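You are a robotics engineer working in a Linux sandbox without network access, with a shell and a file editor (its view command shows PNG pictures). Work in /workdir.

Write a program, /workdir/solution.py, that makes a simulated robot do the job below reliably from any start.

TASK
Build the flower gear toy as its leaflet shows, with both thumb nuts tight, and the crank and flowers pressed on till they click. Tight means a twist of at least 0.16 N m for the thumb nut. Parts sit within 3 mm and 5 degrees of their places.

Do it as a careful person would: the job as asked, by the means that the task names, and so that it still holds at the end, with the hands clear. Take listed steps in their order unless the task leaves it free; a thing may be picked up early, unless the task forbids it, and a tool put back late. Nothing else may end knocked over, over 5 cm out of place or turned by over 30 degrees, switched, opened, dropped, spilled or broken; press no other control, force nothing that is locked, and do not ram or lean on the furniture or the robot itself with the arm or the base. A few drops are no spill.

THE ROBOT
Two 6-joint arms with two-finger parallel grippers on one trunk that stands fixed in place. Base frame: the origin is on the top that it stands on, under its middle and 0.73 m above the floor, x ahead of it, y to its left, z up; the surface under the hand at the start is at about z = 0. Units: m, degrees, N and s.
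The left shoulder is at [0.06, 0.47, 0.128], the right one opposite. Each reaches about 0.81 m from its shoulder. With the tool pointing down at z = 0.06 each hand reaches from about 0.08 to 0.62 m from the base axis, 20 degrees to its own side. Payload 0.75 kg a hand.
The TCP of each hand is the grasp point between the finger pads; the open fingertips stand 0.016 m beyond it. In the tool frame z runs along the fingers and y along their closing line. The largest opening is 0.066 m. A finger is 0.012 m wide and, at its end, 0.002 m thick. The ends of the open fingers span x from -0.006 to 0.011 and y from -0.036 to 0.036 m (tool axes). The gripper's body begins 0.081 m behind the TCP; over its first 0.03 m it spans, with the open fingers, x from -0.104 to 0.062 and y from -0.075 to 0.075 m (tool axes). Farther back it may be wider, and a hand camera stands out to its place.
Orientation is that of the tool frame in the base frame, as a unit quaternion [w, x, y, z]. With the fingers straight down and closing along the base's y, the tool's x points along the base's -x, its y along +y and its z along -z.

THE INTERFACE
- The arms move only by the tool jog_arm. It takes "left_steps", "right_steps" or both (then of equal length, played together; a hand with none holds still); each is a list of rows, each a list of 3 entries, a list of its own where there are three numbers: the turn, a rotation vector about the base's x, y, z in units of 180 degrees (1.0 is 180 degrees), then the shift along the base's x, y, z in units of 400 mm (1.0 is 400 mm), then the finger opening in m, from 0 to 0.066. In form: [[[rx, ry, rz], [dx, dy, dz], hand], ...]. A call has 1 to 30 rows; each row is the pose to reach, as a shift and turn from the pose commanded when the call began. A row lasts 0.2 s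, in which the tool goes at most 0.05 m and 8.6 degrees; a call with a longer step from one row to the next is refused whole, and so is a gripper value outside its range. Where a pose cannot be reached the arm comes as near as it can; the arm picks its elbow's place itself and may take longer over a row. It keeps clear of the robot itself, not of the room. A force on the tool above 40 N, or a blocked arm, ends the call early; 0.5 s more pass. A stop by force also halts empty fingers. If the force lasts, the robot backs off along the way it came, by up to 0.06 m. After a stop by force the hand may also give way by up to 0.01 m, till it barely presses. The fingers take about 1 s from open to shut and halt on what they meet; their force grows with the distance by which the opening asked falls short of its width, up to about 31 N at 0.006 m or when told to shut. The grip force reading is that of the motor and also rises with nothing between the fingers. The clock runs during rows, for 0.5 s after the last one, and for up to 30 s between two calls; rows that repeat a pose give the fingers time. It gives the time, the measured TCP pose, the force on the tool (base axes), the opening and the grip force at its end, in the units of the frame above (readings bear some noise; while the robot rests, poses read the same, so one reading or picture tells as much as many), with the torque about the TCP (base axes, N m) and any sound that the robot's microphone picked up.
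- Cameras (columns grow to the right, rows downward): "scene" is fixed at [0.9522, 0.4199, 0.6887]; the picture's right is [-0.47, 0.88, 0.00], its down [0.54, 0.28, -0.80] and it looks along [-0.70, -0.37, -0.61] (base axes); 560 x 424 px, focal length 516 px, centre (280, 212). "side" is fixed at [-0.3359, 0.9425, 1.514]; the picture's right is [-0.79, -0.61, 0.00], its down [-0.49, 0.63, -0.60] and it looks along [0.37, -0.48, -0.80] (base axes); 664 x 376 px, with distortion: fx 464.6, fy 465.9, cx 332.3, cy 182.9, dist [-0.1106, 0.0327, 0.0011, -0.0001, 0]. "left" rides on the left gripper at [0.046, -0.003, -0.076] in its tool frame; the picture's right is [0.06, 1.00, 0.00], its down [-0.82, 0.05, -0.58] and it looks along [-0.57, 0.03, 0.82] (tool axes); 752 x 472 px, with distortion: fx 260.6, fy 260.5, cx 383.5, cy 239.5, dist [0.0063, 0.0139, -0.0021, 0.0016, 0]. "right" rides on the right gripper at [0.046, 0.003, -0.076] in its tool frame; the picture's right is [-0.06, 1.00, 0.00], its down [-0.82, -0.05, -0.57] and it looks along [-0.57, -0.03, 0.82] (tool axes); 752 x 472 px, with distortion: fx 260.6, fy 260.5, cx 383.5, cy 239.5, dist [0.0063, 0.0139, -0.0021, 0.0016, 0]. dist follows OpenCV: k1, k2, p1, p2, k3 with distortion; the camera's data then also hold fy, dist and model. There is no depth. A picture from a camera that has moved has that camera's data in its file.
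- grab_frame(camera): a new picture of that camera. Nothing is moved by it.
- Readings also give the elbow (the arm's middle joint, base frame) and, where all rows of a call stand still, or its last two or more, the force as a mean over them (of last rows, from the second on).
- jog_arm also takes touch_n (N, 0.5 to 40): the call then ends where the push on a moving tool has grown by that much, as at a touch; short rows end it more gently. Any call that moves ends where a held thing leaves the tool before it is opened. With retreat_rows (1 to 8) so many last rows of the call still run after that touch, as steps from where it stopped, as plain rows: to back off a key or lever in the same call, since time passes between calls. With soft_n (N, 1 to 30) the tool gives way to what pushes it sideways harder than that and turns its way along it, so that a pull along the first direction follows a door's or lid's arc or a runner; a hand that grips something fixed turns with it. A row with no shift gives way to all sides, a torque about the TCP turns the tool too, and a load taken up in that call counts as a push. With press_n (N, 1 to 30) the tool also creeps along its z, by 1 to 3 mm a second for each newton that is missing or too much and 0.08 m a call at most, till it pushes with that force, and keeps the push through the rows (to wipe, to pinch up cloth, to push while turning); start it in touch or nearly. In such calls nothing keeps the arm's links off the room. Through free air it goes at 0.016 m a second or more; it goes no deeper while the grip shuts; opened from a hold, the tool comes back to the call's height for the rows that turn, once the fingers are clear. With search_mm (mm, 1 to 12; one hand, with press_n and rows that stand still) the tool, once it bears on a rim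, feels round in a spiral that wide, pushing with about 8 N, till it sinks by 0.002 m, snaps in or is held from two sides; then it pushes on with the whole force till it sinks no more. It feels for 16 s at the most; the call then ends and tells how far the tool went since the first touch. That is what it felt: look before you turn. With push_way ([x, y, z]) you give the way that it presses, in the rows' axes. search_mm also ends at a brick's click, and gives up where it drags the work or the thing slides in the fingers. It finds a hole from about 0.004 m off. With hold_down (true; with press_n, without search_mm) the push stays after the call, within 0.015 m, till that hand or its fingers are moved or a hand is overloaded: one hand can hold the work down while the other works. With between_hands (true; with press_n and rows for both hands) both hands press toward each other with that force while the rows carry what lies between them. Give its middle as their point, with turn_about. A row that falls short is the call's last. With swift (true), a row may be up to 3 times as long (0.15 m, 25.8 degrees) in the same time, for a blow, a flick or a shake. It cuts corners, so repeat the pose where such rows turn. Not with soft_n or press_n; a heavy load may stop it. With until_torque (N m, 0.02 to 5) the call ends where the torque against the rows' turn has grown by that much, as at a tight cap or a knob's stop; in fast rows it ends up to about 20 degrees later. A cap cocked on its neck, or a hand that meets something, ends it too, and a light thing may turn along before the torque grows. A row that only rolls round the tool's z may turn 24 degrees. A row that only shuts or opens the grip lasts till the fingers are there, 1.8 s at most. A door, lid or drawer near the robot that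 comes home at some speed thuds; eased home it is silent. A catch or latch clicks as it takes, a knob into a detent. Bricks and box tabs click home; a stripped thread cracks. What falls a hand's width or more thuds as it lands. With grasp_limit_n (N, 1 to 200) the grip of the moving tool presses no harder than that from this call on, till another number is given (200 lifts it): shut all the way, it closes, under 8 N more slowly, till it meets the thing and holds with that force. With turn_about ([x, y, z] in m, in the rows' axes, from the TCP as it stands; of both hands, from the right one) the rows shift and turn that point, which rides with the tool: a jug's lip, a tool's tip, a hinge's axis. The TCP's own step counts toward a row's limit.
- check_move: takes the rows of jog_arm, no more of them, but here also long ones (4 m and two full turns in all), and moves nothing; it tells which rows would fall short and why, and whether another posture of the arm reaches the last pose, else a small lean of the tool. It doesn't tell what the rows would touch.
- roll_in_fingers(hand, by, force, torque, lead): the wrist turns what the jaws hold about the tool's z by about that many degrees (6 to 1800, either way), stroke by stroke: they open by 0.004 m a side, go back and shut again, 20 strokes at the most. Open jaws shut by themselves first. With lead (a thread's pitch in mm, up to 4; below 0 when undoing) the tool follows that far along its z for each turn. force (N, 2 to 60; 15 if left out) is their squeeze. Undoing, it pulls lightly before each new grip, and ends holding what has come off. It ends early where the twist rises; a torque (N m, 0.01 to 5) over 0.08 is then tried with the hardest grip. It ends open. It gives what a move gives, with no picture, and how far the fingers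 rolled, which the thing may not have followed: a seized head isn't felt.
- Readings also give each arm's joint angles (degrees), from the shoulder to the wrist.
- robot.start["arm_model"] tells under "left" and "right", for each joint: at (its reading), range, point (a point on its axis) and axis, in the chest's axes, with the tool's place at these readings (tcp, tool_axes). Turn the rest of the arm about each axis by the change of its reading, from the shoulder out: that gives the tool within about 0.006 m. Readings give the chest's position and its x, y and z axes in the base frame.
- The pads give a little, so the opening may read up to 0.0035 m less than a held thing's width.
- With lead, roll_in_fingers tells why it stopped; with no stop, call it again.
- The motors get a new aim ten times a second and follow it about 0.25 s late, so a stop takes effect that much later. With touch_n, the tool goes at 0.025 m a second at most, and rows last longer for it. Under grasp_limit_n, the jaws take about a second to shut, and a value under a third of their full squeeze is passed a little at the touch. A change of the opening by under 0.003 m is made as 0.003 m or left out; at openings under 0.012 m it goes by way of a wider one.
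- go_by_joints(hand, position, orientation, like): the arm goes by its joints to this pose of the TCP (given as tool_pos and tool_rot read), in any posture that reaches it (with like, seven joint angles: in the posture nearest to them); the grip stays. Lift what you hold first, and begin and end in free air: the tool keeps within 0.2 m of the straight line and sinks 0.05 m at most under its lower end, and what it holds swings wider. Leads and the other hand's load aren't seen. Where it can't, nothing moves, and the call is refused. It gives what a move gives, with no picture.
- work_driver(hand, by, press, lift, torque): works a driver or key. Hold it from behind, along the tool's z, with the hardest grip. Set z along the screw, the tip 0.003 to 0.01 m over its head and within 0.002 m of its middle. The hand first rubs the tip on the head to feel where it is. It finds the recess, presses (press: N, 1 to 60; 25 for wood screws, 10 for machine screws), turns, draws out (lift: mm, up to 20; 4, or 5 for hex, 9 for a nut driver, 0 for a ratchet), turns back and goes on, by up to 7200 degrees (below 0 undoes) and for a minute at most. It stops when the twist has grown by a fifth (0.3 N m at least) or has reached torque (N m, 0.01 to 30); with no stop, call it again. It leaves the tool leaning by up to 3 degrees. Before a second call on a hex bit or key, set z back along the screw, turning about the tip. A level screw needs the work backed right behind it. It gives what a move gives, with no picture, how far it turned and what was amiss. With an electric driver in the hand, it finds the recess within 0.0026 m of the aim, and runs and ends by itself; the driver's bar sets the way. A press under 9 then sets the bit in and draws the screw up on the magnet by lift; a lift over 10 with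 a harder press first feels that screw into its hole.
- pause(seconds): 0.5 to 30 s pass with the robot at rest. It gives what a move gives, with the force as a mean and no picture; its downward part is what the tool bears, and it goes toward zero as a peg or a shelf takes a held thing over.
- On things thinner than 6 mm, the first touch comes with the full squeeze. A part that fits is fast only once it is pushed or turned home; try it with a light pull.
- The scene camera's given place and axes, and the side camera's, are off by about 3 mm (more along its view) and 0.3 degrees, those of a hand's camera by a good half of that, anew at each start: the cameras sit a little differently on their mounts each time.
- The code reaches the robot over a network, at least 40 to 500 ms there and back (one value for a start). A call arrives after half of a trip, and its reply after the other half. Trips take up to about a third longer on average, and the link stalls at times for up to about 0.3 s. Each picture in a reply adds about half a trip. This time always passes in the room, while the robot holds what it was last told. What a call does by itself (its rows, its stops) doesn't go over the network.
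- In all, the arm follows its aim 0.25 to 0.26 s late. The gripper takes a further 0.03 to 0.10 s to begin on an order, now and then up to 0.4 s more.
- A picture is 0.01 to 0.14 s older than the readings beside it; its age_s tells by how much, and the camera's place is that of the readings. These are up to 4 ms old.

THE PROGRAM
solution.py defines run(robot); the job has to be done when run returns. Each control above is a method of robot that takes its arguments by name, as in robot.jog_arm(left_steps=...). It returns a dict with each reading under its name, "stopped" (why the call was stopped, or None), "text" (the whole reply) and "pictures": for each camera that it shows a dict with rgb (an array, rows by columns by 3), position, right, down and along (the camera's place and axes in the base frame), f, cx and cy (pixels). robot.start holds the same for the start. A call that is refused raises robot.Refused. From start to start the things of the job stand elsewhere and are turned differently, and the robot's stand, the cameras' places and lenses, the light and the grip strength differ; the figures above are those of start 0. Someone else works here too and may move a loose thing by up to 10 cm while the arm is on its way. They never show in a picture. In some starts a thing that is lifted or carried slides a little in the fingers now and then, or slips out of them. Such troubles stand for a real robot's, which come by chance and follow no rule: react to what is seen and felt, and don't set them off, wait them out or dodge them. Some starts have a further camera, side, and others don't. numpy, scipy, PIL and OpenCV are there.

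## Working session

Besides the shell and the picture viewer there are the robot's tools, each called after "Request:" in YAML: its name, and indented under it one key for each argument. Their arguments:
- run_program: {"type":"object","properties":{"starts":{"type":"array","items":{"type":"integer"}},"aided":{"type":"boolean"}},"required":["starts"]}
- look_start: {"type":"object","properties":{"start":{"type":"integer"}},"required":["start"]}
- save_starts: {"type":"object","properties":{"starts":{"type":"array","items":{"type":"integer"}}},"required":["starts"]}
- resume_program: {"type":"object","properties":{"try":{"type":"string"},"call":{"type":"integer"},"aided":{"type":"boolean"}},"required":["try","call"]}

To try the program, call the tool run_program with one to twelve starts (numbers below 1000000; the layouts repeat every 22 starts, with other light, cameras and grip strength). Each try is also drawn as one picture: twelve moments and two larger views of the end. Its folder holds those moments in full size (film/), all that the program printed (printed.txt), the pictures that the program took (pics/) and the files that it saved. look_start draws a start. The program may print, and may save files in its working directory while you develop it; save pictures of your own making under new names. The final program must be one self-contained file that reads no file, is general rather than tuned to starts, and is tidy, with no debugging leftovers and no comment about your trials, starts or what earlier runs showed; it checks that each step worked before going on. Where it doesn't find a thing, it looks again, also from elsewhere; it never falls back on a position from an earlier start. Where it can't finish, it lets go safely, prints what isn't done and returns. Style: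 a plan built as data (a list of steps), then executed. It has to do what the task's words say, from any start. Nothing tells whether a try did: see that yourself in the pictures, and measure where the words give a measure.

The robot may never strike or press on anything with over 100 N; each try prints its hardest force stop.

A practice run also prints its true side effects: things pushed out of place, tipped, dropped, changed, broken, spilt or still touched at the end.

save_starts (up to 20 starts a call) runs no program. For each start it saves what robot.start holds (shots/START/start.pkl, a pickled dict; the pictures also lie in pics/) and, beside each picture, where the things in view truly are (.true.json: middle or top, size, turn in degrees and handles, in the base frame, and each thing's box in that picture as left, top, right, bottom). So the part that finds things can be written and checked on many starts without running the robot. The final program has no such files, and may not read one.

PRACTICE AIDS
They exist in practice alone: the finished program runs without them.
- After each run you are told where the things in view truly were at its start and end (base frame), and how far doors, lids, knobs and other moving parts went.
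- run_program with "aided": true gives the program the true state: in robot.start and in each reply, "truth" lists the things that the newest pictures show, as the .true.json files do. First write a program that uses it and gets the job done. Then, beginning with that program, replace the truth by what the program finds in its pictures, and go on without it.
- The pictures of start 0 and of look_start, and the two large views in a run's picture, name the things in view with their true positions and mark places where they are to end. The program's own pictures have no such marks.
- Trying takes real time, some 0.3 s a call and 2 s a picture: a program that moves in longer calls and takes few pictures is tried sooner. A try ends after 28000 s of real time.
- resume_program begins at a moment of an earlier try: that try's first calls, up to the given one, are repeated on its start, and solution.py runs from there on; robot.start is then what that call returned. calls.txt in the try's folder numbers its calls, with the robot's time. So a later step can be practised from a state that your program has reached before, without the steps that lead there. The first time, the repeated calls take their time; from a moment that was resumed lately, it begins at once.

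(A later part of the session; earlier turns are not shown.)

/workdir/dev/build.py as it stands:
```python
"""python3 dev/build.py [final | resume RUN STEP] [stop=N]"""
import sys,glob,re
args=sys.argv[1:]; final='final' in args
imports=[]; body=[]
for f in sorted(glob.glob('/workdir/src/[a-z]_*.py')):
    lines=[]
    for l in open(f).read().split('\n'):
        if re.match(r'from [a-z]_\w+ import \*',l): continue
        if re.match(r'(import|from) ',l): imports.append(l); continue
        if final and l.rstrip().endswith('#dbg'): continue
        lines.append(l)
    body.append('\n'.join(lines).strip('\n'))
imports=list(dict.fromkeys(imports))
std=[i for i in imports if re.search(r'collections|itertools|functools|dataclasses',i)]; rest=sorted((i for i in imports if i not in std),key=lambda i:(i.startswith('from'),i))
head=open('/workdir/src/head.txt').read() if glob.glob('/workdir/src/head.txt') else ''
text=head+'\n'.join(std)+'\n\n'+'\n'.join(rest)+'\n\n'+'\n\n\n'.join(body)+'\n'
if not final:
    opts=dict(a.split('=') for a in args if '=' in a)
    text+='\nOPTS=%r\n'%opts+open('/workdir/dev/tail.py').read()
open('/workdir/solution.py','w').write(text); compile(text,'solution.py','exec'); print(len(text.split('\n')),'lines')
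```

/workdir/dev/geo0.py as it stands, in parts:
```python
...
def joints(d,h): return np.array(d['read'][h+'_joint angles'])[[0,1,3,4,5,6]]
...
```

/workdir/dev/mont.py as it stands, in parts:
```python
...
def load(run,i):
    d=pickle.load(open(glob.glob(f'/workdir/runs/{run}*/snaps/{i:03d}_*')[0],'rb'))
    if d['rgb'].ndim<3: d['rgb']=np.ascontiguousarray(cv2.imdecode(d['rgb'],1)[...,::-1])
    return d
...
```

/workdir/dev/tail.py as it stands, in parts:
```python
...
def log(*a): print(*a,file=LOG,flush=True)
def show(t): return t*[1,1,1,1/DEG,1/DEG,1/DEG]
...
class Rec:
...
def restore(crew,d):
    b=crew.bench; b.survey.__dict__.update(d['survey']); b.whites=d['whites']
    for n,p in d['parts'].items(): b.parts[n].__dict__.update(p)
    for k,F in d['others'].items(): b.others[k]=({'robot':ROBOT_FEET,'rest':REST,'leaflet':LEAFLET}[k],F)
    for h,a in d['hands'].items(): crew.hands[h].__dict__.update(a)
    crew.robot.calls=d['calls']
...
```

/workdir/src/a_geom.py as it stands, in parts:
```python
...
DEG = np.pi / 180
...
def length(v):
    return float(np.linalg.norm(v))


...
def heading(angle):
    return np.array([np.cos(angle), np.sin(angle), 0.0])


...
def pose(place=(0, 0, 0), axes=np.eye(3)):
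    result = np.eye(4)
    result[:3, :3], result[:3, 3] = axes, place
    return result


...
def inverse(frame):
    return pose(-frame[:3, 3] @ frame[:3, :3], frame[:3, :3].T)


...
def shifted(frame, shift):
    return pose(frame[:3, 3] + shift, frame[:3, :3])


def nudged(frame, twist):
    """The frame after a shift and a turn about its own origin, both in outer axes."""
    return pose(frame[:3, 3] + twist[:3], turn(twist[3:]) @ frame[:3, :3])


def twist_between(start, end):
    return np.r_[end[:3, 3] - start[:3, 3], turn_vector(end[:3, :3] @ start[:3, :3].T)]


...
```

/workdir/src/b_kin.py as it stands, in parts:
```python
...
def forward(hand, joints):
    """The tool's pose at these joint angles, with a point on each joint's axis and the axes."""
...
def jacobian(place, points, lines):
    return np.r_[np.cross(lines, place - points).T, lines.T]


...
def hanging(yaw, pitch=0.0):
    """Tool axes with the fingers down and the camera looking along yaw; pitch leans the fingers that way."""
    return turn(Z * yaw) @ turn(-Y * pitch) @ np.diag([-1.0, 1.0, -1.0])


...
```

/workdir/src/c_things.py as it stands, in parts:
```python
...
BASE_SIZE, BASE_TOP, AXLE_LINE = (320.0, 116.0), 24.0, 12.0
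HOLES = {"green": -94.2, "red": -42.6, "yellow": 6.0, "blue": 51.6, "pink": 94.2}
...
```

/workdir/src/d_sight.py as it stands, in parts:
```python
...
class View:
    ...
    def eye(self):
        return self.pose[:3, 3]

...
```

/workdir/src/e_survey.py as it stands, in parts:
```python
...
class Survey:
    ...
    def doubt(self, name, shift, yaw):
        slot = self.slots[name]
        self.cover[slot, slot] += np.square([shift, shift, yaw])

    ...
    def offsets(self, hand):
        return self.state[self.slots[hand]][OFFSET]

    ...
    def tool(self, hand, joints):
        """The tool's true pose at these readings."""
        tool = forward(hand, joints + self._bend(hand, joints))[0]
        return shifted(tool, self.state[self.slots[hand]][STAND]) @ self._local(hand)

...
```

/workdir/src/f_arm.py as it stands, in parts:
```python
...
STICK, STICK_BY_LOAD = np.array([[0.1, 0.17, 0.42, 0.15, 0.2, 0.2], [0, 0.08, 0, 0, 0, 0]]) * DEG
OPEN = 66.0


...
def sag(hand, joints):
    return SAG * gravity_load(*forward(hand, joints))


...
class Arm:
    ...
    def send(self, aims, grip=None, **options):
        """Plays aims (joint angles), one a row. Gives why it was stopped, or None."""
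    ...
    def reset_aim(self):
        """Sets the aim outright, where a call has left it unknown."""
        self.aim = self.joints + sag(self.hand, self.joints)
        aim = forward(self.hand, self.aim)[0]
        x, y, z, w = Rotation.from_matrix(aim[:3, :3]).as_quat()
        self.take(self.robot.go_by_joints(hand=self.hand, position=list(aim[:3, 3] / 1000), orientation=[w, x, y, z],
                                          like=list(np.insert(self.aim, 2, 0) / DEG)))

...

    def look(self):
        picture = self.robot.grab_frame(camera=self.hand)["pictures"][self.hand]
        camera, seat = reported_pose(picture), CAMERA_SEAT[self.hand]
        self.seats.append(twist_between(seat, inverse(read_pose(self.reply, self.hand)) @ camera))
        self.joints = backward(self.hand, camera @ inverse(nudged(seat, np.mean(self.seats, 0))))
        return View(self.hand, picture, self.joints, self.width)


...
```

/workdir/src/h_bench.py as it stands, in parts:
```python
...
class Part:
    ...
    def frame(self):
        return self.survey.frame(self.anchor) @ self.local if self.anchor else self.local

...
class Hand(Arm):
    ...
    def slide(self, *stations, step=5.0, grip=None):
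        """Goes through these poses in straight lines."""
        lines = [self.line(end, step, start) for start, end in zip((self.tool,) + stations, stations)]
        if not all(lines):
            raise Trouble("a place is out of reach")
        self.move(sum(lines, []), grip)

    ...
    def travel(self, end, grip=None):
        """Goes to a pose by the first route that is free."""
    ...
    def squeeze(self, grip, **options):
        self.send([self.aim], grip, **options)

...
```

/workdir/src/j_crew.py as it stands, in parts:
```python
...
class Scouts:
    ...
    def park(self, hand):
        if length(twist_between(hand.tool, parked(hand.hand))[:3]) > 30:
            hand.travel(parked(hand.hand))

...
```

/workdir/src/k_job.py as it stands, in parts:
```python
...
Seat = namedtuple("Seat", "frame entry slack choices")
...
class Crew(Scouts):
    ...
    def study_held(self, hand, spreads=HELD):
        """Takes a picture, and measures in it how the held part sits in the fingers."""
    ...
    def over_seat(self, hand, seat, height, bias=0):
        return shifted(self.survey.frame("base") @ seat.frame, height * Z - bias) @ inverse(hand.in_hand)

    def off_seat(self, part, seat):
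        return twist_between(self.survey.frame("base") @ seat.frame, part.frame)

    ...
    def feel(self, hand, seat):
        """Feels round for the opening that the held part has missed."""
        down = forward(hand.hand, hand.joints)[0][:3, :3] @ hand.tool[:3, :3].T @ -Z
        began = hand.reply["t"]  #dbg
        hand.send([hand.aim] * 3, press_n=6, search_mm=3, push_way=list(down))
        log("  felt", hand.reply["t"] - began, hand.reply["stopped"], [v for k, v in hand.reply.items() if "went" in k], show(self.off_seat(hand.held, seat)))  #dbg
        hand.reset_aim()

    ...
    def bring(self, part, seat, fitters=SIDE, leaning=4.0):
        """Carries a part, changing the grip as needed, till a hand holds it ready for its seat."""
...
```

```bash
cd /workdir && python3 - <<'EOF'
import re
s=open('dev/build.py').read()
s=s.replace("""open('/workdir/dev/tail.py').read()
""","""open('/workdir/dev/tail.py').read()
    if 'exp' in opts: text+='\\n'+open('/workdir/dev/%s.py'%opts['exp']).read()
""")
open('dev/build.py','w').write(s)
EOF
cat > dev/exp1.py <<'EOF'
def run(robot):
    global LOG
    LOG=open('log.txt','w'); robot=Rec(robot); crew=Crew(robot); t0=time.time()
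    for h in crew.hands.values(): h.reset_aim()
    crew.park(crew.hands['right']); hand=crew.hands['left']
    hand.travel(pose((290,0,130),hanging(-60*DEG)))
    hand.slide(pose((290,0,110),hanging(-60*DEG)))
    hand.send([hand.aim]*3)
    for j,step,n in ((4,0.1,10),(0,0.06,7),(3,0.1,7),(1,0.15,6),(2,0.15,8)):
        q0=hand.joints.copy(); a0=hand.aim.copy(); out=[]
        log('joint',j,'lead',(hand.aim-hand.joints-sag('left',hand.joints))/DEG,'t',time.time()-t0)
        for k in list(range(1,n+1))+list(range(n-1,-n//2,-1)):
            a=a0.copy(); a[j]+=k*step*DEG
            hand.send([a]); out.append((k*step,(hand.joints-q0)[j]/DEG))
        log(' '.join('%.2f:%.2f'%o for o in out)); log('  others',(hand.joints-q0)/DEG)
    # circles by joints 0 and 4
    a0=hand.aim.copy(); p0=hand.tool[:3,3]
    for r in (1.0,2.0,3.0):
        out=[]
        for k in range(8):
            a=a0.copy(); a[0]+=r*np.cos(k*np.pi/4)/520; a[4]+=r*np.sin(k*np.pi/4)/200
            hand.send([a]); out.append(hand.tool[:3,3]-p0)
        log('circle',r,' '.join('(%.1f %.1f %.1f)'%tuple(o) for o in out))
    log('time',time.time()-t0,robot.calls)
EOF
python3 dev/build.py exp=exp1
```

```text
1766 lines
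```

Request:
run_program:
  starts: [2,5]

```text
start 2: the program ran to its end; ended at 99 s after 121 calls; force stops 0; side effects: none; picture: runs/015_start2/film.png
truly, at the start (base frame, m): gear toy base middle [0.28, -0.025, 0.027], turned -90.0 degrees; green hub gear middle [0.287, 0.243, 0.034], turned -85.0 degrees; red hub gear middle [0.39, 0.393, 0.034], turned 67.0 degrees; yellow hub gear middle [0.28, 0.356, 0.034], turned -51.0 degrees; blue hub gear middle [0.371, 0.193, 0.034], turned 33.0 degrees; pink hub gear middle [0.373, 0.295, 0.034], turned -17.0 degrees; bridge strip middle [0.4, -0.025, 0.018], turned -90.0 degrees; gift sign middle [0.235, -0.4, 0.026], turned -90.0 degrees; green crank middle [0.38, -0.179, 0.008], turned -98.0 degrees; red flower middle [0.391, -0.356, 0.028], turned -135.0 degrees; yellow flower middle [0.303, -0.438, 0.028], turned -135.0 degrees; blue flower middle [0.33, -0.375, 0.028], turned 41.0 degrees; pink flower middle [0.276, -0.298, 0.028], turned -90.0 degrees; thumb nut middle [0.185, -0.221, 0.007], turned -46.0 degrees; thumb nut middle [0.204, -0.329, 0.024], turned -15.0 degrees; bridge rest middle [0.4, -0.025, 0.007], turned -90.0 degrees
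truly, at the end (base frame, m): gear toy base middle [0.28, -0.025, 0.027], turned -90.0 degrees; green hub gear middle [0.287, 0.243, 0.034], turned -85.0 degrees; red hub gear middle [0.39, 0.393, 0.034], turned 67.0 degrees; yellow hub gear middle [0.28, 0.356, 0.034], turned -51.0 degrees; blue hub gear middle [0.371, 0.193, 0.034], turned 33.0 degrees; pink hub gear middle [0.373, 0.295, 0.034], turned -17.0 degrees; bridge strip middle [0.4, -0.025, 0.018], turned -90.0 degrees; gift sign middle [0.235, -0.4, 0.026], turned -90.0 degrees; green crank middle [0.38, -0.179, 0.008], turned -98.0 degrees; red flower middle [0.391, -0.356, 0.028], turned -135.0 degrees; yellow flower middle [0.303, -0.438, 0.028], turned -135.0 degrees; blue flower middle [0.33, -0.375, 0.028], turned 41.0 degrees; pink flower middle [0.276, -0.298, 0.028], turned -90.0 degrees; thumb nut middle [0.185, -0.221, 0.007], turned -46.0 degrees; thumb nut middle [0.204, -0.329, 0.024], turned -15.0 degrees; bridge rest middle [0.4, -0.025, 0.007], turned -90.0 degrees

start 5: the program ran to its end; ended at 148 s after 121 calls; force stops 0; side effects: none; picture: runs/015_start5/film.png
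truly, at the start (base frame, m): gear toy base middle [0.286, -0.02, 0.027], turned -94.0 degrees; green hub gear middle [0.282, 0.238, 0.034], turned -88.0 degrees; red hub gear middle [0.37, 0.415, 0.032], turned 84.0 degrees; yellow hub gear middle [0.281, 0.397, 0.034], turned 110.0 degrees; blue hub gear middle [0.368, 0.211, 0.034], turned -37.0 degrees; pink hub gear middle [0.37, 0.286, 0.034], turned -20.0 degrees; bridge strip middle [0.4, -0.025, 0.018], turned -90.0 degrees; gift sign middle [0.235, -0.4, 0.026], turned -90.0 degrees; green crank middle [0.429, -0.212, 0.008], turned -77.0 degrees; red flower middle [0.392, -0.296, 0.028], turned -66.0 degrees; yellow flower middle [0.337, -0.391, 0.028], turned 115.0 degrees; blue flower middle [0.413, -0.428, 0.028], turned 27.0 degrees; pink flower middle [0.311, -0.222, 0.028], turned -126.0 degrees; thumb nut middle [0.18, -0.248, 0.007], turned 56.0 degrees; thumb nut middle [0.221, -0.337, 0.024], turned 12.0 degrees; gear toy leaflet middle [0.542, 0.057, 0.133], turned -91.0 degrees
truly, at the end (base frame, m): gear toy base middle [0.286, -0.02, 0.027], turned -94.0 degrees; green hub gear middle [0.282, 0.238, 0.034], turned -88.0 degrees; red hub gear middle [0.37, 0.415, 0.032], turned 84.0 degrees; yellow hub gear middle [0.281, 0.397, 0.034], turned 110.0 degrees; blue hub gear middle [0.368, 0.211, 0.034], turned -37.0 degrees; pink hub gear middle [0.37, 0.286, 0.034], turned -20.0 degrees; bridge strip middle [0.4, -0.025, 0.018], turned -90.0 degrees; gift sign middle [0.235, -0.4, 0.026], turned -90.0 degrees; green crank middle [0.429, -0.212, 0.008], turned -77.0 degrees; red flower middle [0.392, -0.296, 0.028], turned -66.0 degrees; yellow flower middle [0.337, -0.391, 0.028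], turned 115.0 degrees; blue flower middle [0.413, -0.428, 0.028], turned 27.0 degrees; pink flower middle [0.311, -0.222, 0.028], turned -126.0 degrees; thumb nut middle [0.18, -0.248, 0.007], turned 56.0 degrees; thumb nut middle [0.221, -0.337, 0.024], turned 12.0 degrees; bridge rest middle [0.4, -0.025, 0.007], turned -90.0 degrees
```

```bash
cd /workdir && cat runs/015_start2/log.txt runs/015_start5/log.txt
```

```text
joint 4 lead [-0.14  0.7   0.89  0.36 -0.68 -0.04] t 5.202521324157715
0.10:-0.37 0.20:-0.35 0.30:-0.35 0.40:-0.51 0.50:-0.29 0.60:-0.25 0.70:0.22 0.80:0.26 0.90:0.26 1.00:0.26 0.90:0.25 0.80:0.26 0.70:0.28 0.60:0.20 0.50:0.19 0.40:0.20 0.30:0.21 0.20:-0.46 0.10:-0.46 0.00:-0.46 -0.10:-0.47 -0.20:-0.47 -0.30:-0.58 -0.40:-0.58
  others [-0.15  0.19  0.71  0.35 -0.58 -0.15]
joint 0 lead [ 0.01  0.51  0.18  0.01 -0.5   0.11] t 15.881356239318848
0.06:-0.03 0.12:-0.02 0.18:-0.01 0.24:0.19 0.30:0.19 0.36:0.20 0.42:0.29 0.36:0.31 0.30:0.31 0.24:0.31 0.18:0.31 0.12:0.31 0.06:0.29 0.00:0.29 -0.06:0.18 -0.12:0.18 -0.18:-0.01
  others [-0.01  0.12 -0.18 -0.14  0.01  0.06]
joint 3 lead [-0.16  0.39  0.36  0.15 -0.51  0.05] t 23.21749186515808
0.10:-0.00 0.20:0.41 0.30:0.39 0.40:0.39 0.50:0.39 0.60:0.41 0.70:0.41 0.60:0.41 0.50:0.41 0.40:0.41 0.30:0.41 0.20:0.41 0.10:0.41 0.00:0.37 -0.10:0.37 -0.20:0.02 -0.30:0.01
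  others [-0.21  0.    0.21  0.01 -0.38 -0.2 ]
joint 1 lead [ 0.05  0.39  0.15 -0.16 -0.13  0.25] t 30.5155930519104
0.15:0.00 0.30:0.03 0.45:0.05 0.60:0.05 0.75:0.07 0.90:0.58 0.75:0.61 0.60:0.63 0.45:0.61 0.30:0.61 0.15:0.60 0.00:0.61 -0.15:0.61 -0.30:0.54
  others [ 0.01  0.54  0.02 -0.12 -0.16  0.01]
joint 2 lead [ 0.04 -0.44  0.13 -0.04  0.03  0.24] t 36.50106859207153
0.15:0.10 0.30:0.13 0.45:0.31 0.60:0.60 0.75:0.61 0.90:0.87 1.05:1.12 1.20:1.11 1.05:1.14 0.90:1.11 0.75:1.07 0.60:1.07 0.45:0.79 0.30:0.53 0.15:0.51 0.00:0.18 -0.15:-0.10 -0.30:-0.12 -0.45:-0.10
  others [-0.02 -0.28 -0.1   0.03  0.08  0.03]
circle 1.0 (0.0 -0.1 0.2) (0.1 -0.2 0.5) (0.1 -0.2 0.7) (0.1 -0.2 0.8) (0.2 -0.2 1.0) (0.2 -0.4 2.1) (1.2 -0.6 2.3) (1.2 -0.7 2.4)
circle 2.0 (0.1 -1.2 2.8) (-1.1 0.7 2.8) (-1.0 0.1 2.8) (0.1 0.4 2.7) (1.8 0.3 3.1) (3.4 -0.3 3.0) (2.9 -0.6 3.1) (2.3 -1.1 3.4)
circle 3.0 (-0.1 -2.0 2.3) (-1.0 -0.3 2.2) (-2.0 2.0 2.2) (-0.8 2.7 2.3) (1.7 2.4 2.7) (2.7 -0.7 3.0) (2.8 -0.9 3.1) (0.8 -2.2 3.1)
time 55.95178961753845 121
joint 4 lead [-0.2   0.83  0.45 -0.01 -0.25  0.01] t 6.648027420043945
0.10:0.01 0.20:-0.20 0.30:-0.22 0.40:-0.12 0.50:-0.11 0.60:0.50 0.70:0.52 0.80:0.62 0.90:0.61 1.00:0.61 0.90:0.54 0.80:0.59 0.70:0.61 0.60:0.60 0.50:0.62 0.40:0.21 0.30:0.20 0.20:0.24 0.10:0.24 0.00:0.19 -0.10:-0.59 -0.20:-0.39 -0.30:0.06 -0.40:0.08
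  others [-0.13  0.41 -0.08  0.04  0.08 -0.17]
joint 0 lead [-0.06  0.42  0.53 -0.05 -0.74  0.19] t 24.042716026306152
0.06:-0.00 0.12:-0.01 0.18:-0.01 0.24:-0.00 0.30:0.10 0.36:0.13 0.42:0.25 0.36:0.27 0.30:0.27 0.24:0.28 0.18:0.23 0.12:0.18 0.06:0.05 0.00:0.04 -0.06:0.04 -0.12:0.03 -0.18:-0.07
  others [-0.07  0.16  0.09 -0.15 -0.42  0.28]
joint 3 lead [-0.18  0.26  0.44  0.1  -0.32 -0.1 ] t 35.55351781845093
0.10:-0.00 0.20:0.31 0.30:0.31 0.40:0.31 0.50:0.34 0.60:0.39 0.70:0.62 0.60:0.62 0.50:0.67 0.40:0.58 0.30:0.56 0.20:0.56 0.10:0.56 0.00:0.57 -0.10:0.04 -0.20:0.04 -0.30:0.04
  others [-0.25 -0.02  0.22  0.04 -0.18 -0.22]
joint 1 lead [ 0.07  0.29  0.22 -0.24 -0.14  0.12] t 47.481170654296875
0.15:0.01 0.30:0.00 0.45:-0.02 0.60:-0.01 0.75:0.14 0.90:0.16 0.75:0.17 0.60:0.20 0.45:0.17 0.30:0.17 0.15:0.17 0.00:0.19 -0.15:0.16 -0.30:0.14
  others [-0.01  0.14  0.18 -0.12  0.1  -0.13]
joint 2 lead [ 0.08 -0.16  0.04 -0.12 -0.25  0.25] t 57.53646945953369
0.15:-0.00 0.30:-0.01 0.45:0.10 0.60:0.29 0.75:0.80 0.90:0.89 1.05:0.89 1.20:1.29 1.05:1.30 0.90:1.29 0.75:1.04 0.60:1.04 0.45:1.00 0.30:0.93 0.15:0.91 0.00:0.91 -0.15:0.59 -0.30:0.33 -0.45:-0.17
  others [ 0.04 -0.28 -0.17 -0.11  0.01  0.02]
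circle 1.0 (0.2 -0.3 0.5) (0.2 -0.3 0.6) (0.3 -0.5 0.9) (0.4 -0.6 1.0) (0.4 -1.0 2.1) (1.5 -2.9 2.0) (1.5 -2.9 1.9) (1.5 -2.8 2.0)
circle 2.0 (0.1 -1.9 3.2) (-0.2 -1.4 3.4) (-0.3 -1.3 2.9) (-0.3 -1.1 2.9) (0.3 -1.7 4.4) (1.9 -1.9 4.5) (2.4 -3.4 4.5) (1.9 -4.2 4.4)
circle 3.0 (-0.2 -4.6 3.5) (-1.2 -2.2 3.3) (-0.3 -1.0 2.9) (0.9 1.0 2.9) (2.9 -0.6 2.8) (3.9 -2.7 3.1) (3.6 -2.9 3.1) (1.4 -4.1 3.3)
time 85.40091919898987 121
```

```bash
cd /workdir && python3 - <<'EOF'
s=open('src/f_arm.py').read()
s=s.replace('''OPEN = 66.0
''','''STIFFNESS = np.array([43.0, 265.0, 227.0, 78.0, 37.0, 10.4]) * 1000
OPEN = 66.0
''')
s=s.replace('''    def look(self):
''','''    def bear(self, point, shift, force, sways, elbow=0.6):
        """Bears down on a point near the tool, which the waist and the wrist shift and then sway to and fro.

        The joints' springs are wound so that the push is plumb. Their friction takes up about 6 N of it."""
        _, points, lines = forward(self.hand, self.joints + self.survey.offsets(self.hand))
        slopes = jacobian(point, points, lines)[:3]
        lead = -force * slopes[2] / STIFFNESS * [1, 1, elbow, 1, 1, 1]
        aims = np.tile(self.joints + sag(self.hand, self.joints) + lead, (len(sways), 1))
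        aims[:, [0, 4]] += np.linalg.solve(slopes[:2, [0, 4]], (shift[:2] + sways).T).T
        return self.send(list(aims))

    def look(self):
''')
open('src/f_arm.py','w').write(s)
EOF
cat > dev/exp2.py <<'EOF'
def spiral(r0,r1,turns,per=6):
    n=int(turns*per); a=np.arange(n)*2*np.pi/per+np.random.rand()*6.28
    return np.r_[np.c_[np.cos(a),np.sin(a)]*np.linspace(r0,r1,n)[:,None],np.zeros((2,2))]
def run(robot):
    global LOG
    LOG=open('log.txt','w'); robot=Rec(robot); crew=Crew(robot); t0=time.time()
    restore(crew,pickle.load(open('/workdir/runs/014_start2/state01.pkl','rb')))
    rng=np.random.default_rng(1)
    part=crew.parts['green axle']; seat=Seat(pose((HOLES['yellow'],AXLE_LINE,10)),14,2.5,24)
    hand,leg,seat=crew.bring(part,seat)
    hand.travel(crew.over_seat(hand,seat,seat.entry+16)); crew.study_held(hand)
    for trial in range(36):
        mode=trial%3; ang=rng.random()*6.28; bias=heading(ang)*(0,0.7,1.4)[trial//3%3]
        hand.slide(crew.over_seat(hand,seat,seat.entry+10,-bias),crew.over_seat(hand,seat,seat.entry+3,-bias),step=3.0)
        if trial%3==0: crew.study_held(hand)
        log('trial',trial,'mode',mode,'bias',bias[:2],'hover',show(crew.off_seat(part,seat)),'snap',robot.n-1)
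        inside=False
        for stage,force in enumerate((9,11,13,15,15)):
            off=crew.off_seat(part,seat)
            sw=[np.zeros((3,2)),spiral(1.5,2,2),spiral(2,3,2)][mode]
            hand.bear(part.frame[:3,3],bias-off[:3],force,sw)
            off=crew.off_seat(part,seat); log('   ',force,show(off),hand.reply['left_force'])
            if off[2]<seat.entry-4.5: inside=True; break
        log('  RESULT',mode,round(length(bias),1),inside,stage)
        if inside:
            here=crew.off_seat(part,seat)[:3]*[1,1,0]
            hand.slide(crew.over_seat(hand,seat,-1,-here*0.5),step=3.0); log('    down',show(crew.off_seat(part,seat)),hand.reply['left_force'])
            hand.bear(part.frame[:3,3],0*Z,14,spiral(1,1,1)); log('    home',show(crew.off_seat(part,seat)),hand.reply['left_force'])
            hand.slide(shifted(hand.tool,24*Z),step=4.0)
        else:
            hand.slide(crew.over_seat(hand,seat,seat.entry+10)); hand.look()
    hand.look()
    log('time',time.time()-t0,robot.calls)
EOF
python3 dev/build.py exp=exp2
```

```text
1787 lines
```

Request:
resume_program:
  try: "014_start2"
  call: 79

```text
start 2: the program ran to its end; ended at 663 s after 259 calls; force stops 0; side effects: toy axle1 is still touched; picture: runs/016_start2/film.png
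truly, at the start (base frame, m): gear toy base middle [0.28, -0.025, 0.027], turned -90.0 degrees; green hub gear middle [0.287, 0.243, 0.034], turned -85.0 degrees; red hub gear middle [0.39, 0.393, 0.034], turned 67.0 degrees; yellow hub gear middle [0.28, 0.356, 0.034], turned -51.0 degrees; blue hub gear middle [0.371, 0.193, 0.034], turned 33.0 degrees; pink hub gear middle [0.373, 0.295, 0.034], turned -17.0 degrees; bridge strip middle [0.4, -0.025, 0.018], turned -90.0 degrees; gift sign middle [0.235, -0.4, 0.026], turned -90.0 degrees; green crank middle [0.38, -0.179, 0.008], turned -98.0 degrees; red flower middle [0.391, -0.356, 0.028], turned -135.0 degrees; yellow flower middle [0.303, -0.438, 0.028], turned -135.0 degrees; blue flower middle [0.33, -0.375, 0.028], turned 41.0 degrees; pink flower middle [0.276, -0.298, 0.028], turned -90.0 degrees; thumb nut middle [0.185, -0.221, 0.007], turned -46.0 degrees; thumb nut middle [0.204, -0.329, 0.024], turned -15.0 degrees; bridge rest middle [0.4, -0.025, 0.007], turned -90.0 degrees
truly, at the end (base frame, m): gear toy base middle [0.276, -0.016, 0.027], turned -81.0 degrees; steel axle middle [0.293, -0.028, 0.061], turned -127.0 degrees; green hub gear middle [0.287, 0.243, 0.034], turned -85.0 degrees; red hub gear middle [0.39, 0.393, 0.034], turned 67.0 degrees; yellow hub gear middle [0.28, 0.357, 0.034], turned -51.0 degrees; blue hub gear middle [0.37, 0.193, 0.034], turned 33.0 degrees; pink hub gear middle [0.373, 0.295, 0.034], turned -17.0 degrees; bridge strip middle [0.4, -0.025, 0.018], turned -90.0 degrees; gift sign middle [0.235, -0.4, 0.026], turned -90.0 degrees; green crank middle [0.38, -0.179, 0.008], turned -98.0 degrees; red flower middle [0.391, -0.356, 0.028], turned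 -135.0 degrees; yellow flower middle [0.303, -0.438, 0.028], turned -135.0 degrees; blue flower middle [0.33, -0.375, 0.028], turned 41.0 degrees; pink flower middle [0.276, -0.298, 0.028], turned -90.0 degrees; thumb nut middle [0.185, -0.221, 0.007], turned -46.0 degrees; thumb nut middle [0.204, -0.329, 0.024], turned -15.0 degrees
```

```bash
cd /workdir && grep -v "  look" runs/016_start2/log.txt | cut -c1-150 | head -150; grep RESULT runs/016_start2/log.txt | sort | uniq -c; tail -1 runs/016_start2/log.txt
```

```text
  plan 4.0 1 legs, checks 2
 leg left hold 6.0 from [205.96 360.85   5.  ] tilt0 yaw-39 to [295.33 -30.53  10.  ] tilt0 yaw-59 (19.0, 14.0)
  grasp [ 0.27  0.17  0.79  0.08  0.25 -0.08] width 4.6 6.0
trial 0 mode 0 bias [-0. -0.] hover [-0.07  0.35 17.91 -0.05 -0.03  0.07] snap 2
    9 [-0.09  0.81 15.71  0.17  0.07  0.06] [1.2, -4.8, 3.3]
    11 [-1.1   1.11 12.33  0.25  0.24  0.07] [-0.3, -1.9, 3.0]
    13 [-0.6   0.86 11.58  0.15  0.25  0.1 ] [-1.6, 5.2, 6.1]
    15 [-0.71  1.17  4.93  0.39  0.29  0.1 ] [3.4, -6.1, 4.4]
  RESULT 0 0.0 True 3
    down [-0.57  0.59 -1.22  0.03 -0.01 -0.14] [5.9, -10.9, 9.8]
    home [-0.52  0.41 -1.18 -0.15 -0.04 -0.12] [1.9, -2.5, 10.6]
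trial 1 mode 1 bias [ 0. -0.] hover [ 0.   -0.14 17.37 -0.04  0.08  0.01] snap 2
    9 [-1.09  1.9  11.89  0.71  0.37 -0.13] [-2.0, 7.3, -1.0]
    11 [-0.88  1.86  5.2   0.9   0.52 -0.21] [-6.9, 15.2, -0.2]
  RESULT 1 0.0 True 1
    down [-0.85  1.35  0.5   0.03 -0.12 -0.19] [7.5, -19.4, -0.8]
    home [-0.85  1.85 -1.28  0.26 -0.03 -0.19] [0.4, -1.0, 11.2]
trial 2 mode 2 bias [0. 0.] hover [-0.46 -1.06 21.88 -0.41 -0.13  0.23] snap 2
    9 [-1.68  2.03 15.42  0.49  0.34  0.27] [-2.9, 9.7, -1.6]
    11 [-0.9   2.53  6.88  0.85  0.46  0.42] [-0.2, 0.8, -0.5]
  RESULT 2 0.0 True 1
    down [-0.71  1.95 -1.18  0.11  0.03  0.05] [8.0, -16.6, 0.5]
    home [-0.7   1.84 -1.22  0.12 -0.09 -0.05] [4.2, -8.4, 15.0]
trial 3 mode 0 bias [ 0.66 -0.22] hover [-0.07 -0.06 16.01 -0.04  0.11  0.26] snap 3
    9 [-0.95  1.43 12.2   0.42  0.31  0.26] [-4.5, 11.2, -0.5]
    11 [-0.17  1.62 11.21  0.46  0.25  0.29] [-0.3, -0.4, 10.1]
    13 [-0.19  1.59 11.08  0.43  0.28  0.3 ] [-2.7, 6.8, 10.6]
    15 [-0.28  1.59 10.99  0.44  0.29  0.29] [-1.3, 3.2, 12.9]
    15 [-0.28  1.67 10.89  0.46  0.3   0.3 ] [-1.6, 4.3, 14.3]
  RESULT 0 0.7 False 4
trial 4 mode 1 bias [-0.26  0.65] hover [-0.6   0.18 19.82 -0.15 -0.19 -0.14] snap 4
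    9 [-2.46  3.01 14.92  0.65  0.28 -0.32] [-5.6, 11.8, 0.0]
    11 [-1.08  2.63  8.84  0.6   0.26 -0.17] [-2.6, 4.7, 1.1]
  RESULT 1 0.7 True 1
    down [-0.71  2.12 -1.62  0.28  0.02  0.24] [1.5, -2.0, 3.0]
    home [-0.88  2.14 -1.9   0.12  0.04  0.27] [5.4, -10.3, 13.3]
trial 5 mode 2 bias [-0.62  0.33] hover [-1.09 -0.13 19.66 -0.45 -0.01 -0.08] snap 4
    9 [-1.96  3.64 14.75  0.53  0.5  -0.13] [-6.0, 12.4, -1.3]
    11 [-1.43  3.29  6.38  0.75  0.67 -0.17] [-5.3, 13.1, -2.2]
  RESULT 2 0.7 True 1
    down [-0.69  3.   -1.64  0.48  0.21 -0.17] [6.1, -14.3, 1.1]
    home [-0.69  2.95 -2.07  0.4   0.21 -0.26] [3.6, -9.5, 14.7]
trial 6 mode 0 bias [ 0.65 -1.24] hover [ 0.57 -0.64 16.78 -0.3   0.03  0.09] snap 5
    9 [ 0.22 -0.26 13.7  -0.11  0.15  0.12] [3.1, -6.5, 3.3]
    11 [-0.1   0.01 11.82  0.07  0.23  0.11] [2.9, -7.4, 9.5]
    13 [-0.14 -0.01 11.82  0.05  0.27  0.13] [-3.7, 8.1, 7.9]
    15 [-0.09 -0.26 11.71 -0.    0.23  0.12] [3.1, -7.4, 15.7]
    15 [-0.02 -0.2  11.7  -0.01  0.22  0.13] [3.6, -6.5, 15.6]
  RESULT 0 1.4 False 4
trial 7 mode 1 bias [-1.18  0.76] hover [-1.13  0.88 17.82 -0.12 -0.04 -0.14] snap 6
    9 [-2.48  3.52 11.71  0.7   0.46 -0.17] [-3.9, 8.2, -1.3]
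    11 [-0.63  3.23  5.43  0.75  0.5  -0.06] [1.2, -4.2, 2.3]
  RESULT 1 1.4 True 1
    down [-0.2   3.18 -2.05  0.47  0.15 -0.01] [7.4, -14.6, 2.4]
    home [-0.31  3.21 -2.05  0.6   0.2  -0.02] [0.8, -3.2, 12.6]
trial 8 mode 2 bias [-1.33 -0.43] hover [-1.3  -0.56 18.6  -0.32 -0.19 -0.15] snap 6
    9 [-2.45  2.86 13.86  0.69  0.21 -0.14] [-4.1, 9.5, -1.0]
    11 [-2.55  1.39 11.75  0.63  0.1  -0.15] [-7.5, 16.3, 4.0]
    13 [-1.66 -0.86 11.42  0.09 -0.06 -0.12] [-2.3, 5.0, 8.4]
    15 [-1.69 -0.72 11.35  0.22  0.08 -0.29] [-6.2, 10.7, 9.4]
    15 [-1.61 -0.77 11.05  0.17  0.08 -0.32] [-2.9, 8.3, 9.0]
  RESULT 2 1.4 False 4
trial 9 mode 0 bias [0. 0.] hover [-0.19  0.86 15.55  0.09 -0.03  0.28] snap 8
    9 [-0.11  0.95 13.5   0.16 -0.03  0.27] [-0.1, 0.5, 1.9]
    11 [-0.27  1.34 11.02  0.27  0.16  0.36] [0.2, 0.0, 4.6]
    13 [-0.28  3.11  3.14  0.97  0.48  0.41] [-1.5, 5.2, 0.5]
  RESULT 0 0.0 True 2
    down [-0.13  3.11 -0.28  0.15  0.03 -0.02] [8.0, -17.3, -0.3]
    home [-0.33  3.19 -2.39  0.34  0.2  -0.  ] [6.0, -11.1, 12.1]
trial 10 mode 1 bias [ 0. -0.] hover [-0.42 -0.23 17.78 -0.14  0.07 -0.12] snap 8
    9 [-0.43  2.96 12.1   0.65  0.53 -0.07] [-5.7, 15.6, -2.0]
    11 [ 1.05  0.16 11.52 -0.03  0.12 -0.29] [-2.3, 6.1, 3.1]
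    13 [ 0.65  0.78 11.48  0.15  0.21 -0.37] [4.5, -10.3, 13.6]
    15 [ 0.86  0.19 11.49  0.12  0.19 -0.38] [-4.8, 11.9, 9.1]
    15 [ 0.83  0.08 11.49  0.15  0.19 -0.39] [3.5, -8.1, 14.1]
  RESULT 1 0.0 False 4
trial 11 mode 2 bias [-0. -0.] hover [ 0.88 -1.07 20.17 -0.38 -0.29 -0.02] snap 9
    9 [-1.79  1.07 14.59  0.36  0.05 -0.24] [4.0, -7.9, 2.5]
    11 [0.52 2.23 8.01 0.63 0.13 0.04] [-2.8, 9.1, 0.1]
  RESULT 2 0.0 True 1
    down [ 0.65  2.02  4.03  0.11  0.16 -0.2 ] [3.4, -7.3, 11.0]
    home [ 0.78  2.21  3.49  0.08  0.16 -0.18] [4.0, -9.0, 13.5]
trial 12 mode 0 bias [-0.34  0.61] hover [-0.4   2.56 12.45  0.57  0.01  0.22] snap 10
    9 [ 0.01  0.97  9.69  0.25 -0.1   0.2 ] [3.0, -5.4, 5.6]
    11 [0.42 1.91 6.22 0.43 0.07 0.35] [2.2, -4.7, 4.1]
  RESULT 0 0.7 True 1
    down [0.61 2.18 2.71 0.41 0.06 0.09] [3.3, -4.9, 14.5]
    home [0.67 2.37 2.3  0.51 0.1  0.09] [2.1, -5.5, 12.7]
trial 13 mode 1 bias [ 0.17 -0.68] hover [-0.14 -1.22 18.97 -0.3  -0.05 -0.04] snap 10
    9 [-0.13  1.78 13.67  0.44  0.31  0.02] [1.1, -2.6, 2.1]
    11 [-0.16  0.77 10.55  0.43  0.32 -0.25] [4.3, -10.6, 10.8]
    13 [ 0.73 -0.51 10.33  0.06  0.19 -0.25] [0.1, 0.0, 9.7]
    15 [ 1.05 -1.22 10.33  0.01  0.2  -0.32] [-4.7, 10.6, 7.5]
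    15 [ 1.05 -1.29 10.17  0.08  0.44 -0.38] [-1.6, 4.3, 11.2]
  RESULT 1 0.7 False 4
trial 14 mode 2 bias [-0.23  0.66] hover [ 0.62  0.78 18.45 -0.24 -0.15 -0.03] snap 11
    9 [-0.8   3.41 13.35  0.57  0.4   0.03] [-6.3, 12.8, -1.2]
    11 [-0.23  3.18  5.18  0.81  0.46 -0.07] [1.3, -2.3, 1.7]
  RESULT 2 0.7 True 1
    down [-0.07  3.2   4.66  0.11  0.13  0.09] [4.4, -9.4, 3.8]
    home [-0.12  3.35  4.46  0.29  0.19  0.24] [-4.5, 8.2, 6.4]
trial 15 mode 0 bias [-1.34  0.41] hover [-0.57 -0.18 22.69 -0.67 -0.4   0.06] snap 12
    9 [-2.07  1.23 19.53 -0.22 -0.06  0.06] [-1.1, 0.1, 2.0]
    11 [-2.7   1.82 15.66  0.08  0.2   0.08] [-0.1, -0.4, 3.0]
    13 [-3.15  2.25 10.81  0.25  0.42  0.06] [0.1, -1.1, 6.9]
    15 [-3.09  2.03 10.78  0.17  0.45  0.08] [1.5, -1.4, 14.7]
    15 [-3.05  1.9  10.8   0.16  0.42  0.07] [-0.3, 1.8, 12.3]
  RESULT 0 1.4 False 4
trial 16 mode 1 bias [0.93 1.04] hover [ 0.13  2.45 12.63  0.59  0.2  -0.11] snap 13
    9 [ 0.25  1.7  10.93  0.48  0.28 -0.14] [-6.0, 14.2, 1.7]
    11 [ 0.6   1.08 10.82  0.33  0.3  -0.11] [4.3, -9.8, 13.2]
    13 [ 0.7   0.52 10.74  0.14  0.28 -0.1 ] [3.8, -10.4, 12.7]
    15 [ 1.   -0.03 10.42  0.24  0.35 -0.2 ] [-4.2, 11.0, 8.2]
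    15 [ 1.17 -0.27 10.18  0.29  0.5  -0.31] [2.6, -5.1, 13.5]
  RESULT 1 1.4 False 4
trial 17 mode 2 bias [-1.15  0.8 ] hover [-0.31 -0.34 20.76 -0.34 -0.23  0.13] snap 14
    9 [-2.52  3.72 16.2   0.81  0.49  0.11] [-6.0, 16.3, -1.8]
    11 [-1.61  1.56  9.84  0.51  0.41 -0.09] [4.5, -11.6, 7.3]
    13 [-1.37  1.56  9.61  0.63  0.57 -0.21] [-2.1, 4.8, 11.0]
    15 [0.6  2.36 5.53 0.85 0.56 0.06] [2.6, -5.9, 11.0]
  RESULT 2 1.4 True 3
    down [ 0.84  2.01  5.47 -0.    0.14  0.14] [5.6, -10.8, 7.2]
    home [0.82 1.99 5.48 0.25 0.2  0.16] [-5.6, 11.8, 9.4]
trial 18 mode 0 bias [0. 0.] hover [ 0.53 -0.74 20.69 -0.58 -0.22  0.27] snap 15
    9 [ 0.    0.33 17.84 -0.01 -0.01  0.25] [-2.3, 5.2, 0.7]
    11 [-1.34  3.31  9.29  1.1   0.53  0.23] [-7.2, 16.3, -1.1]
  RESULT 0 0.0 True 1
    down [ 0.06  1.22  8.58 -0.41 -0.18 -0.3 ] [5.5, -12.6, 5.5]
    home [ 0.72  2.84  5.44  0.03  0.01 -0.06] [-1.0, 3.0, 8.3]
trial 19 mode 1 bias [-0.  0.] hover [ 0.28 -0.82 16.89 -0.35 -0.13  0.04] snap 15
    9 [-1.04  2.85 10.38  0.69  0.38  0.01] [0.2, 0.6, 1.3]
    11 [0.68 3.12 5.49 0.77 0.29 0.09] [1.9, -2.9, 5.6]
  RESULT 1 0.0 True 1
    down [ 1.06  2.63  5.35  0.02  0.07 -0.03] [4.9, -9.7, 10.8]
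    home [ 1.04  2.48  5.37 -0.01  0.11 -0.02] [-4.1, 9.9, 6.2]
trial 20 mode 2 bias [-0. -0.] hover [-0.09 -0.43 16.69  0.06  0.15  0.04] snap 15
    9 [-1.24  2.69 10.73  1.03  0.49 -0.1 ] [1.8, -0.8, 2.1]
    11 [1.11 2.67 5.03 0.95 0.49 0.  ] [-2.2, 6.7, 4.4]
  RESULT 2 0.0 True 1
    down [ 1.22  2.55  5.13 -0.01 -0.14  0.03] [6.1, -13.0, 3.9]
    home [ 1.32  2.5   5.02 -0.08 -0.12  0.12] [4.2, -9.5, 15.6]
trial 21 mode 0 bias [-0.13  0.69] hover [-0.49  0.19 17.57 -0.42  0.01  0.17] snap 16
    9 [-0.62  0.58 15.68 -0.26  0.12  0.14] [2.2, -4.7, 2.9]
    11 [-1.28  1.52 11.43 -0.01  0.3   0.12] [1.3, -5.3, 3.3]
    13 [-1.67  1.58  8.58  0.08  0.48  0.09] [-2.4, 5.2, 6.0]
  RESULT 0 0.7 True 2
    down [ 0.38 -1.33  6.83 -0.6  -0.29  0.04] [5.2, -8.0, 12.9]
    home [ 1.16 -1.47  6.28 -0.59 -0.28  0.11] [-3.2, 8.7, 6.7]
trial 22 mode 1 bias [-0.7   0.07] hover [-0.05 -0.55 20.34 -0.41 -0.18 -0.15] snap 16
    9 [-1.98  3.01 14.09  0.66  0.51 -0.3 ] [-6.1, 15.7, -1.5]
      1   RESULT 0 0.0 True 1
      2   RESULT 0 0.0 True 2
      1   RESULT 0 0.0 True 3
      1   RESULT 0 0.7 False 4
      1   RESULT 0 0.7 True 1
      1   RESULT 0 0.7 True 2
      1   RESULT 0 0.7 True 3
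      2   RESULT 0 1.4 False 4
      2   RESULT 0 1.4 True 2
      1   RESULT 1 0.0 False 4
      1   RESULT 1 0.0 True 0
      2   RESULT 1 0.0 True 1
      1   RESULT 1 0.7 False 4
      3   RESULT 1 0.7 True 1
      1   RESULT 1 1.4 False 4
      1   RESULT 1 1.4 True 0
      2   RESULT 1 1.4 True 1
      4   RESULT 2 0.0 True 1
      4   RESULT 2 0.7 True 1
      1   RESULT 2 1.4 False 4
      2   RESULT 2 1.4 True 1
      1   RESULT 2 1.4 True 3
time 504.5507197380066 338
```

```bash
cd /workdir && cat > dev/exp2.py <<'EOF'
def spiral(r0,r1,turns,per=6):
    n=int(turns*per); a=np.arange(n)*2*np.pi/per+np.random.rand()*6.28
    return np.r_[np.c_[np.cos(a),np.sin(a)]*np.linspace(r0,r1,n)[:,None],np.zeros((2,2))]
def run(robot):
    global LOG
    LOG=open('log.txt','w'); robot=Rec(robot); crew=Crew(robot); t0=time.time()
    restore(crew,pickle.load(open('/workdir/runs/014_start2/state01.pkl','rb')))
    rng=np.random.default_rng(1)
    part=crew.parts['green axle']; seat=Seat(pose((HOLES['yellow'],AXLE_LINE,10)),14,2.5,24)
    hand,leg,seat=crew.bring(part,seat)
    hand.travel(crew.over_seat(hand,seat,seat.entry+16)); crew.study_held(hand)
    def off(): return crew.off_seat(part,seat)
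    def say(t): log('   ',t,show(off()),hand.reply['left_force'])
    for trial in range(24):
        mode=1+trial%2; ang=rng.random()*6.28; bias=heading(ang)*(1.3,2.0)[trial//2%2]
        crew.survey.doubt('base',1.5,0.5*DEG)
        hand.slide(crew.over_seat(hand,seat,seat.entry+14,-bias),step=3.0); crew.study_held(hand)
        hand.slide(crew.over_seat(hand,seat,seat.entry+4,-bias),step=3.0); crew.study_held(hand)
        log('trial',trial,'mode',mode,'bias',bias[:2],'hover',show(off()),'snap',robot.n-1,'base',crew.survey.state[crew.survey.slots['base']]*[1,1,1/DEG])
        hand.slide(crew.over_seat(hand,seat,seat.entry-7,-bias),step=2.0); say('peck')
        inside=off()[2]<seat.entry-4.5; how='direct'
        if not inside:
            how='search'
            if mode==1:
                crew.feel(hand,seat)
            else:
                for r in ((1.5,3,3),(3,4,3)):
                    _,points,lines=forward('left',hand.joints+crew.survey.offsets('left')); sl=jacobian(part.frame[:3,3],points,lines)[:3]
                    sw=spiral(*r); aims=np.tile(hand.aim,(len(sw),1)); aims[:,[0,4]]=(hand.joints+sag('left',hand.joints))[[0,4]]+np.linalg.solve(sl[:2,[0,4]],(bias[:2]-off()[:2]+sw).T).T
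                    hand.send(list(aims)); say('wiggle')
                    if off()[2]<seat.entry-4.5: break
            inside=off()[2]<seat.entry-4.5
        log('  RESULT',mode,round(length(bias),1),inside,how)
        if inside:
            hand.slide(shifted(hand.tool,-(off()[2]+3)*Z),step=3.0); say('down')
            hand.slide(hand.tool); hand.squeeze(12); hand.look()
            hand.slide(crew.survey.frame('base')@seat.frame@leg.grip.tool); t=hand.tool; hand.squeeze(0)
            missed=twist_between(np.eye(4),inverse(crew.survey.frame('base')@seat.frame@leg.grip.tool)@t)
            hand.in_hand=inverse(leg.grip.tool@nudged(np.eye(4),missed*[1,0,1,0,1,1]))
            hand.slide(shifted(hand.tool,24*Z),step=4.0)
        else:
            hand.slide(crew.over_seat(hand,seat,seat.entry+10)); hand.look()
    hand.look()
    log('time',time.time()-t0,robot.calls)
EOF
python3 dev/build.py exp=exp2
```

```text
1798 lines
```

Request:
resume_program:
  try: "014_start2"
  call: 79

```text
start 2: the program ran to its end; ended at 512 s after 293 calls; force stops 0; side effects: none; picture: runs/017_start2/film.png
truly, at the start (base frame, m): gear toy base middle [0.28, -0.025, 0.027], turned -90.0 degrees; green hub gear middle [0.287, 0.243, 0.034], turned -85.0 degrees; red hub gear middle [0.39, 0.393, 0.034], turned 67.0 degrees; yellow hub gear middle [0.28, 0.356, 0.034], turned -51.0 degrees; blue hub gear middle [0.371, 0.193, 0.034], turned 33.0 degrees; pink hub gear middle [0.373, 0.295, 0.034], turned -17.0 degrees; bridge strip middle [0.4, -0.025, 0.018], turned -90.0 degrees; gift sign middle [0.235, -0.4, 0.026], turned -90.0 degrees; green crank middle [0.38, -0.179, 0.008], turned -98.0 degrees; red flower middle [0.391, -0.356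, 0.028], turned -135.0 degrees; yellow flower middle [0.303, -0.438, 0.028], turned -135.0 degrees; blue flower middle [0.33, -0.375, 0.028], turned 41.0 degrees; pink flower middle [0.276, -0.298, 0.028], turned -90.0 degrees; thumb nut middle [0.185, -0.221, 0.007], turned -46.0 degrees; thumb nut middle [0.204, -0.329, 0.024], turned -15.0 degrees; bridge rest middle [0.4, -0.025, 0.007], turned -90.0 degrees
truly, at the end (base frame, m): gear toy base middle [0.279, -0.023, 0.027], turned -90.0 degrees; steel axle middle [0.31, -0.009, 0.027], turned 31.0 degrees; green hub gear middle [0.287, 0.243, 0.034], turned -85.0 degrees; red hub gear middle [0.39, 0.393, 0.034], turned 67.0 degrees; yellow hub gear middle [0.28, 0.357, 0.034], turned -51.0 degrees; blue hub gear middle [0.37, 0.193, 0.034], turned 33.0 degrees; pink hub gear middle [0.373, 0.295, 0.034], turned -17.0 degrees; bridge strip middle [0.4, -0.025, 0.018], turned -90.0 degrees; gift sign middle [0.235, -0.4, 0.026], turned -90.0 degrees; green crank middle [0.38, -0.179, 0.008], turned -98.0 degrees; red flower middle [0.391, -0.356, 0.028], turned -135.0 degrees; yellow flower middle [0.303, -0.438, 0.028], turned -135.0 degrees; blue flower middle [0.33, -0.375, 0.028], turned 41.0 degrees; pink flower middle [0.276, -0.298, 0.028], turned -90.0 degrees; thumb nut middle [0.185, -0.221, 0.007], turned -46.0 degrees; thumb nut middle [0.204, -0.329, 0.024], turned -15.0 degrees
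```

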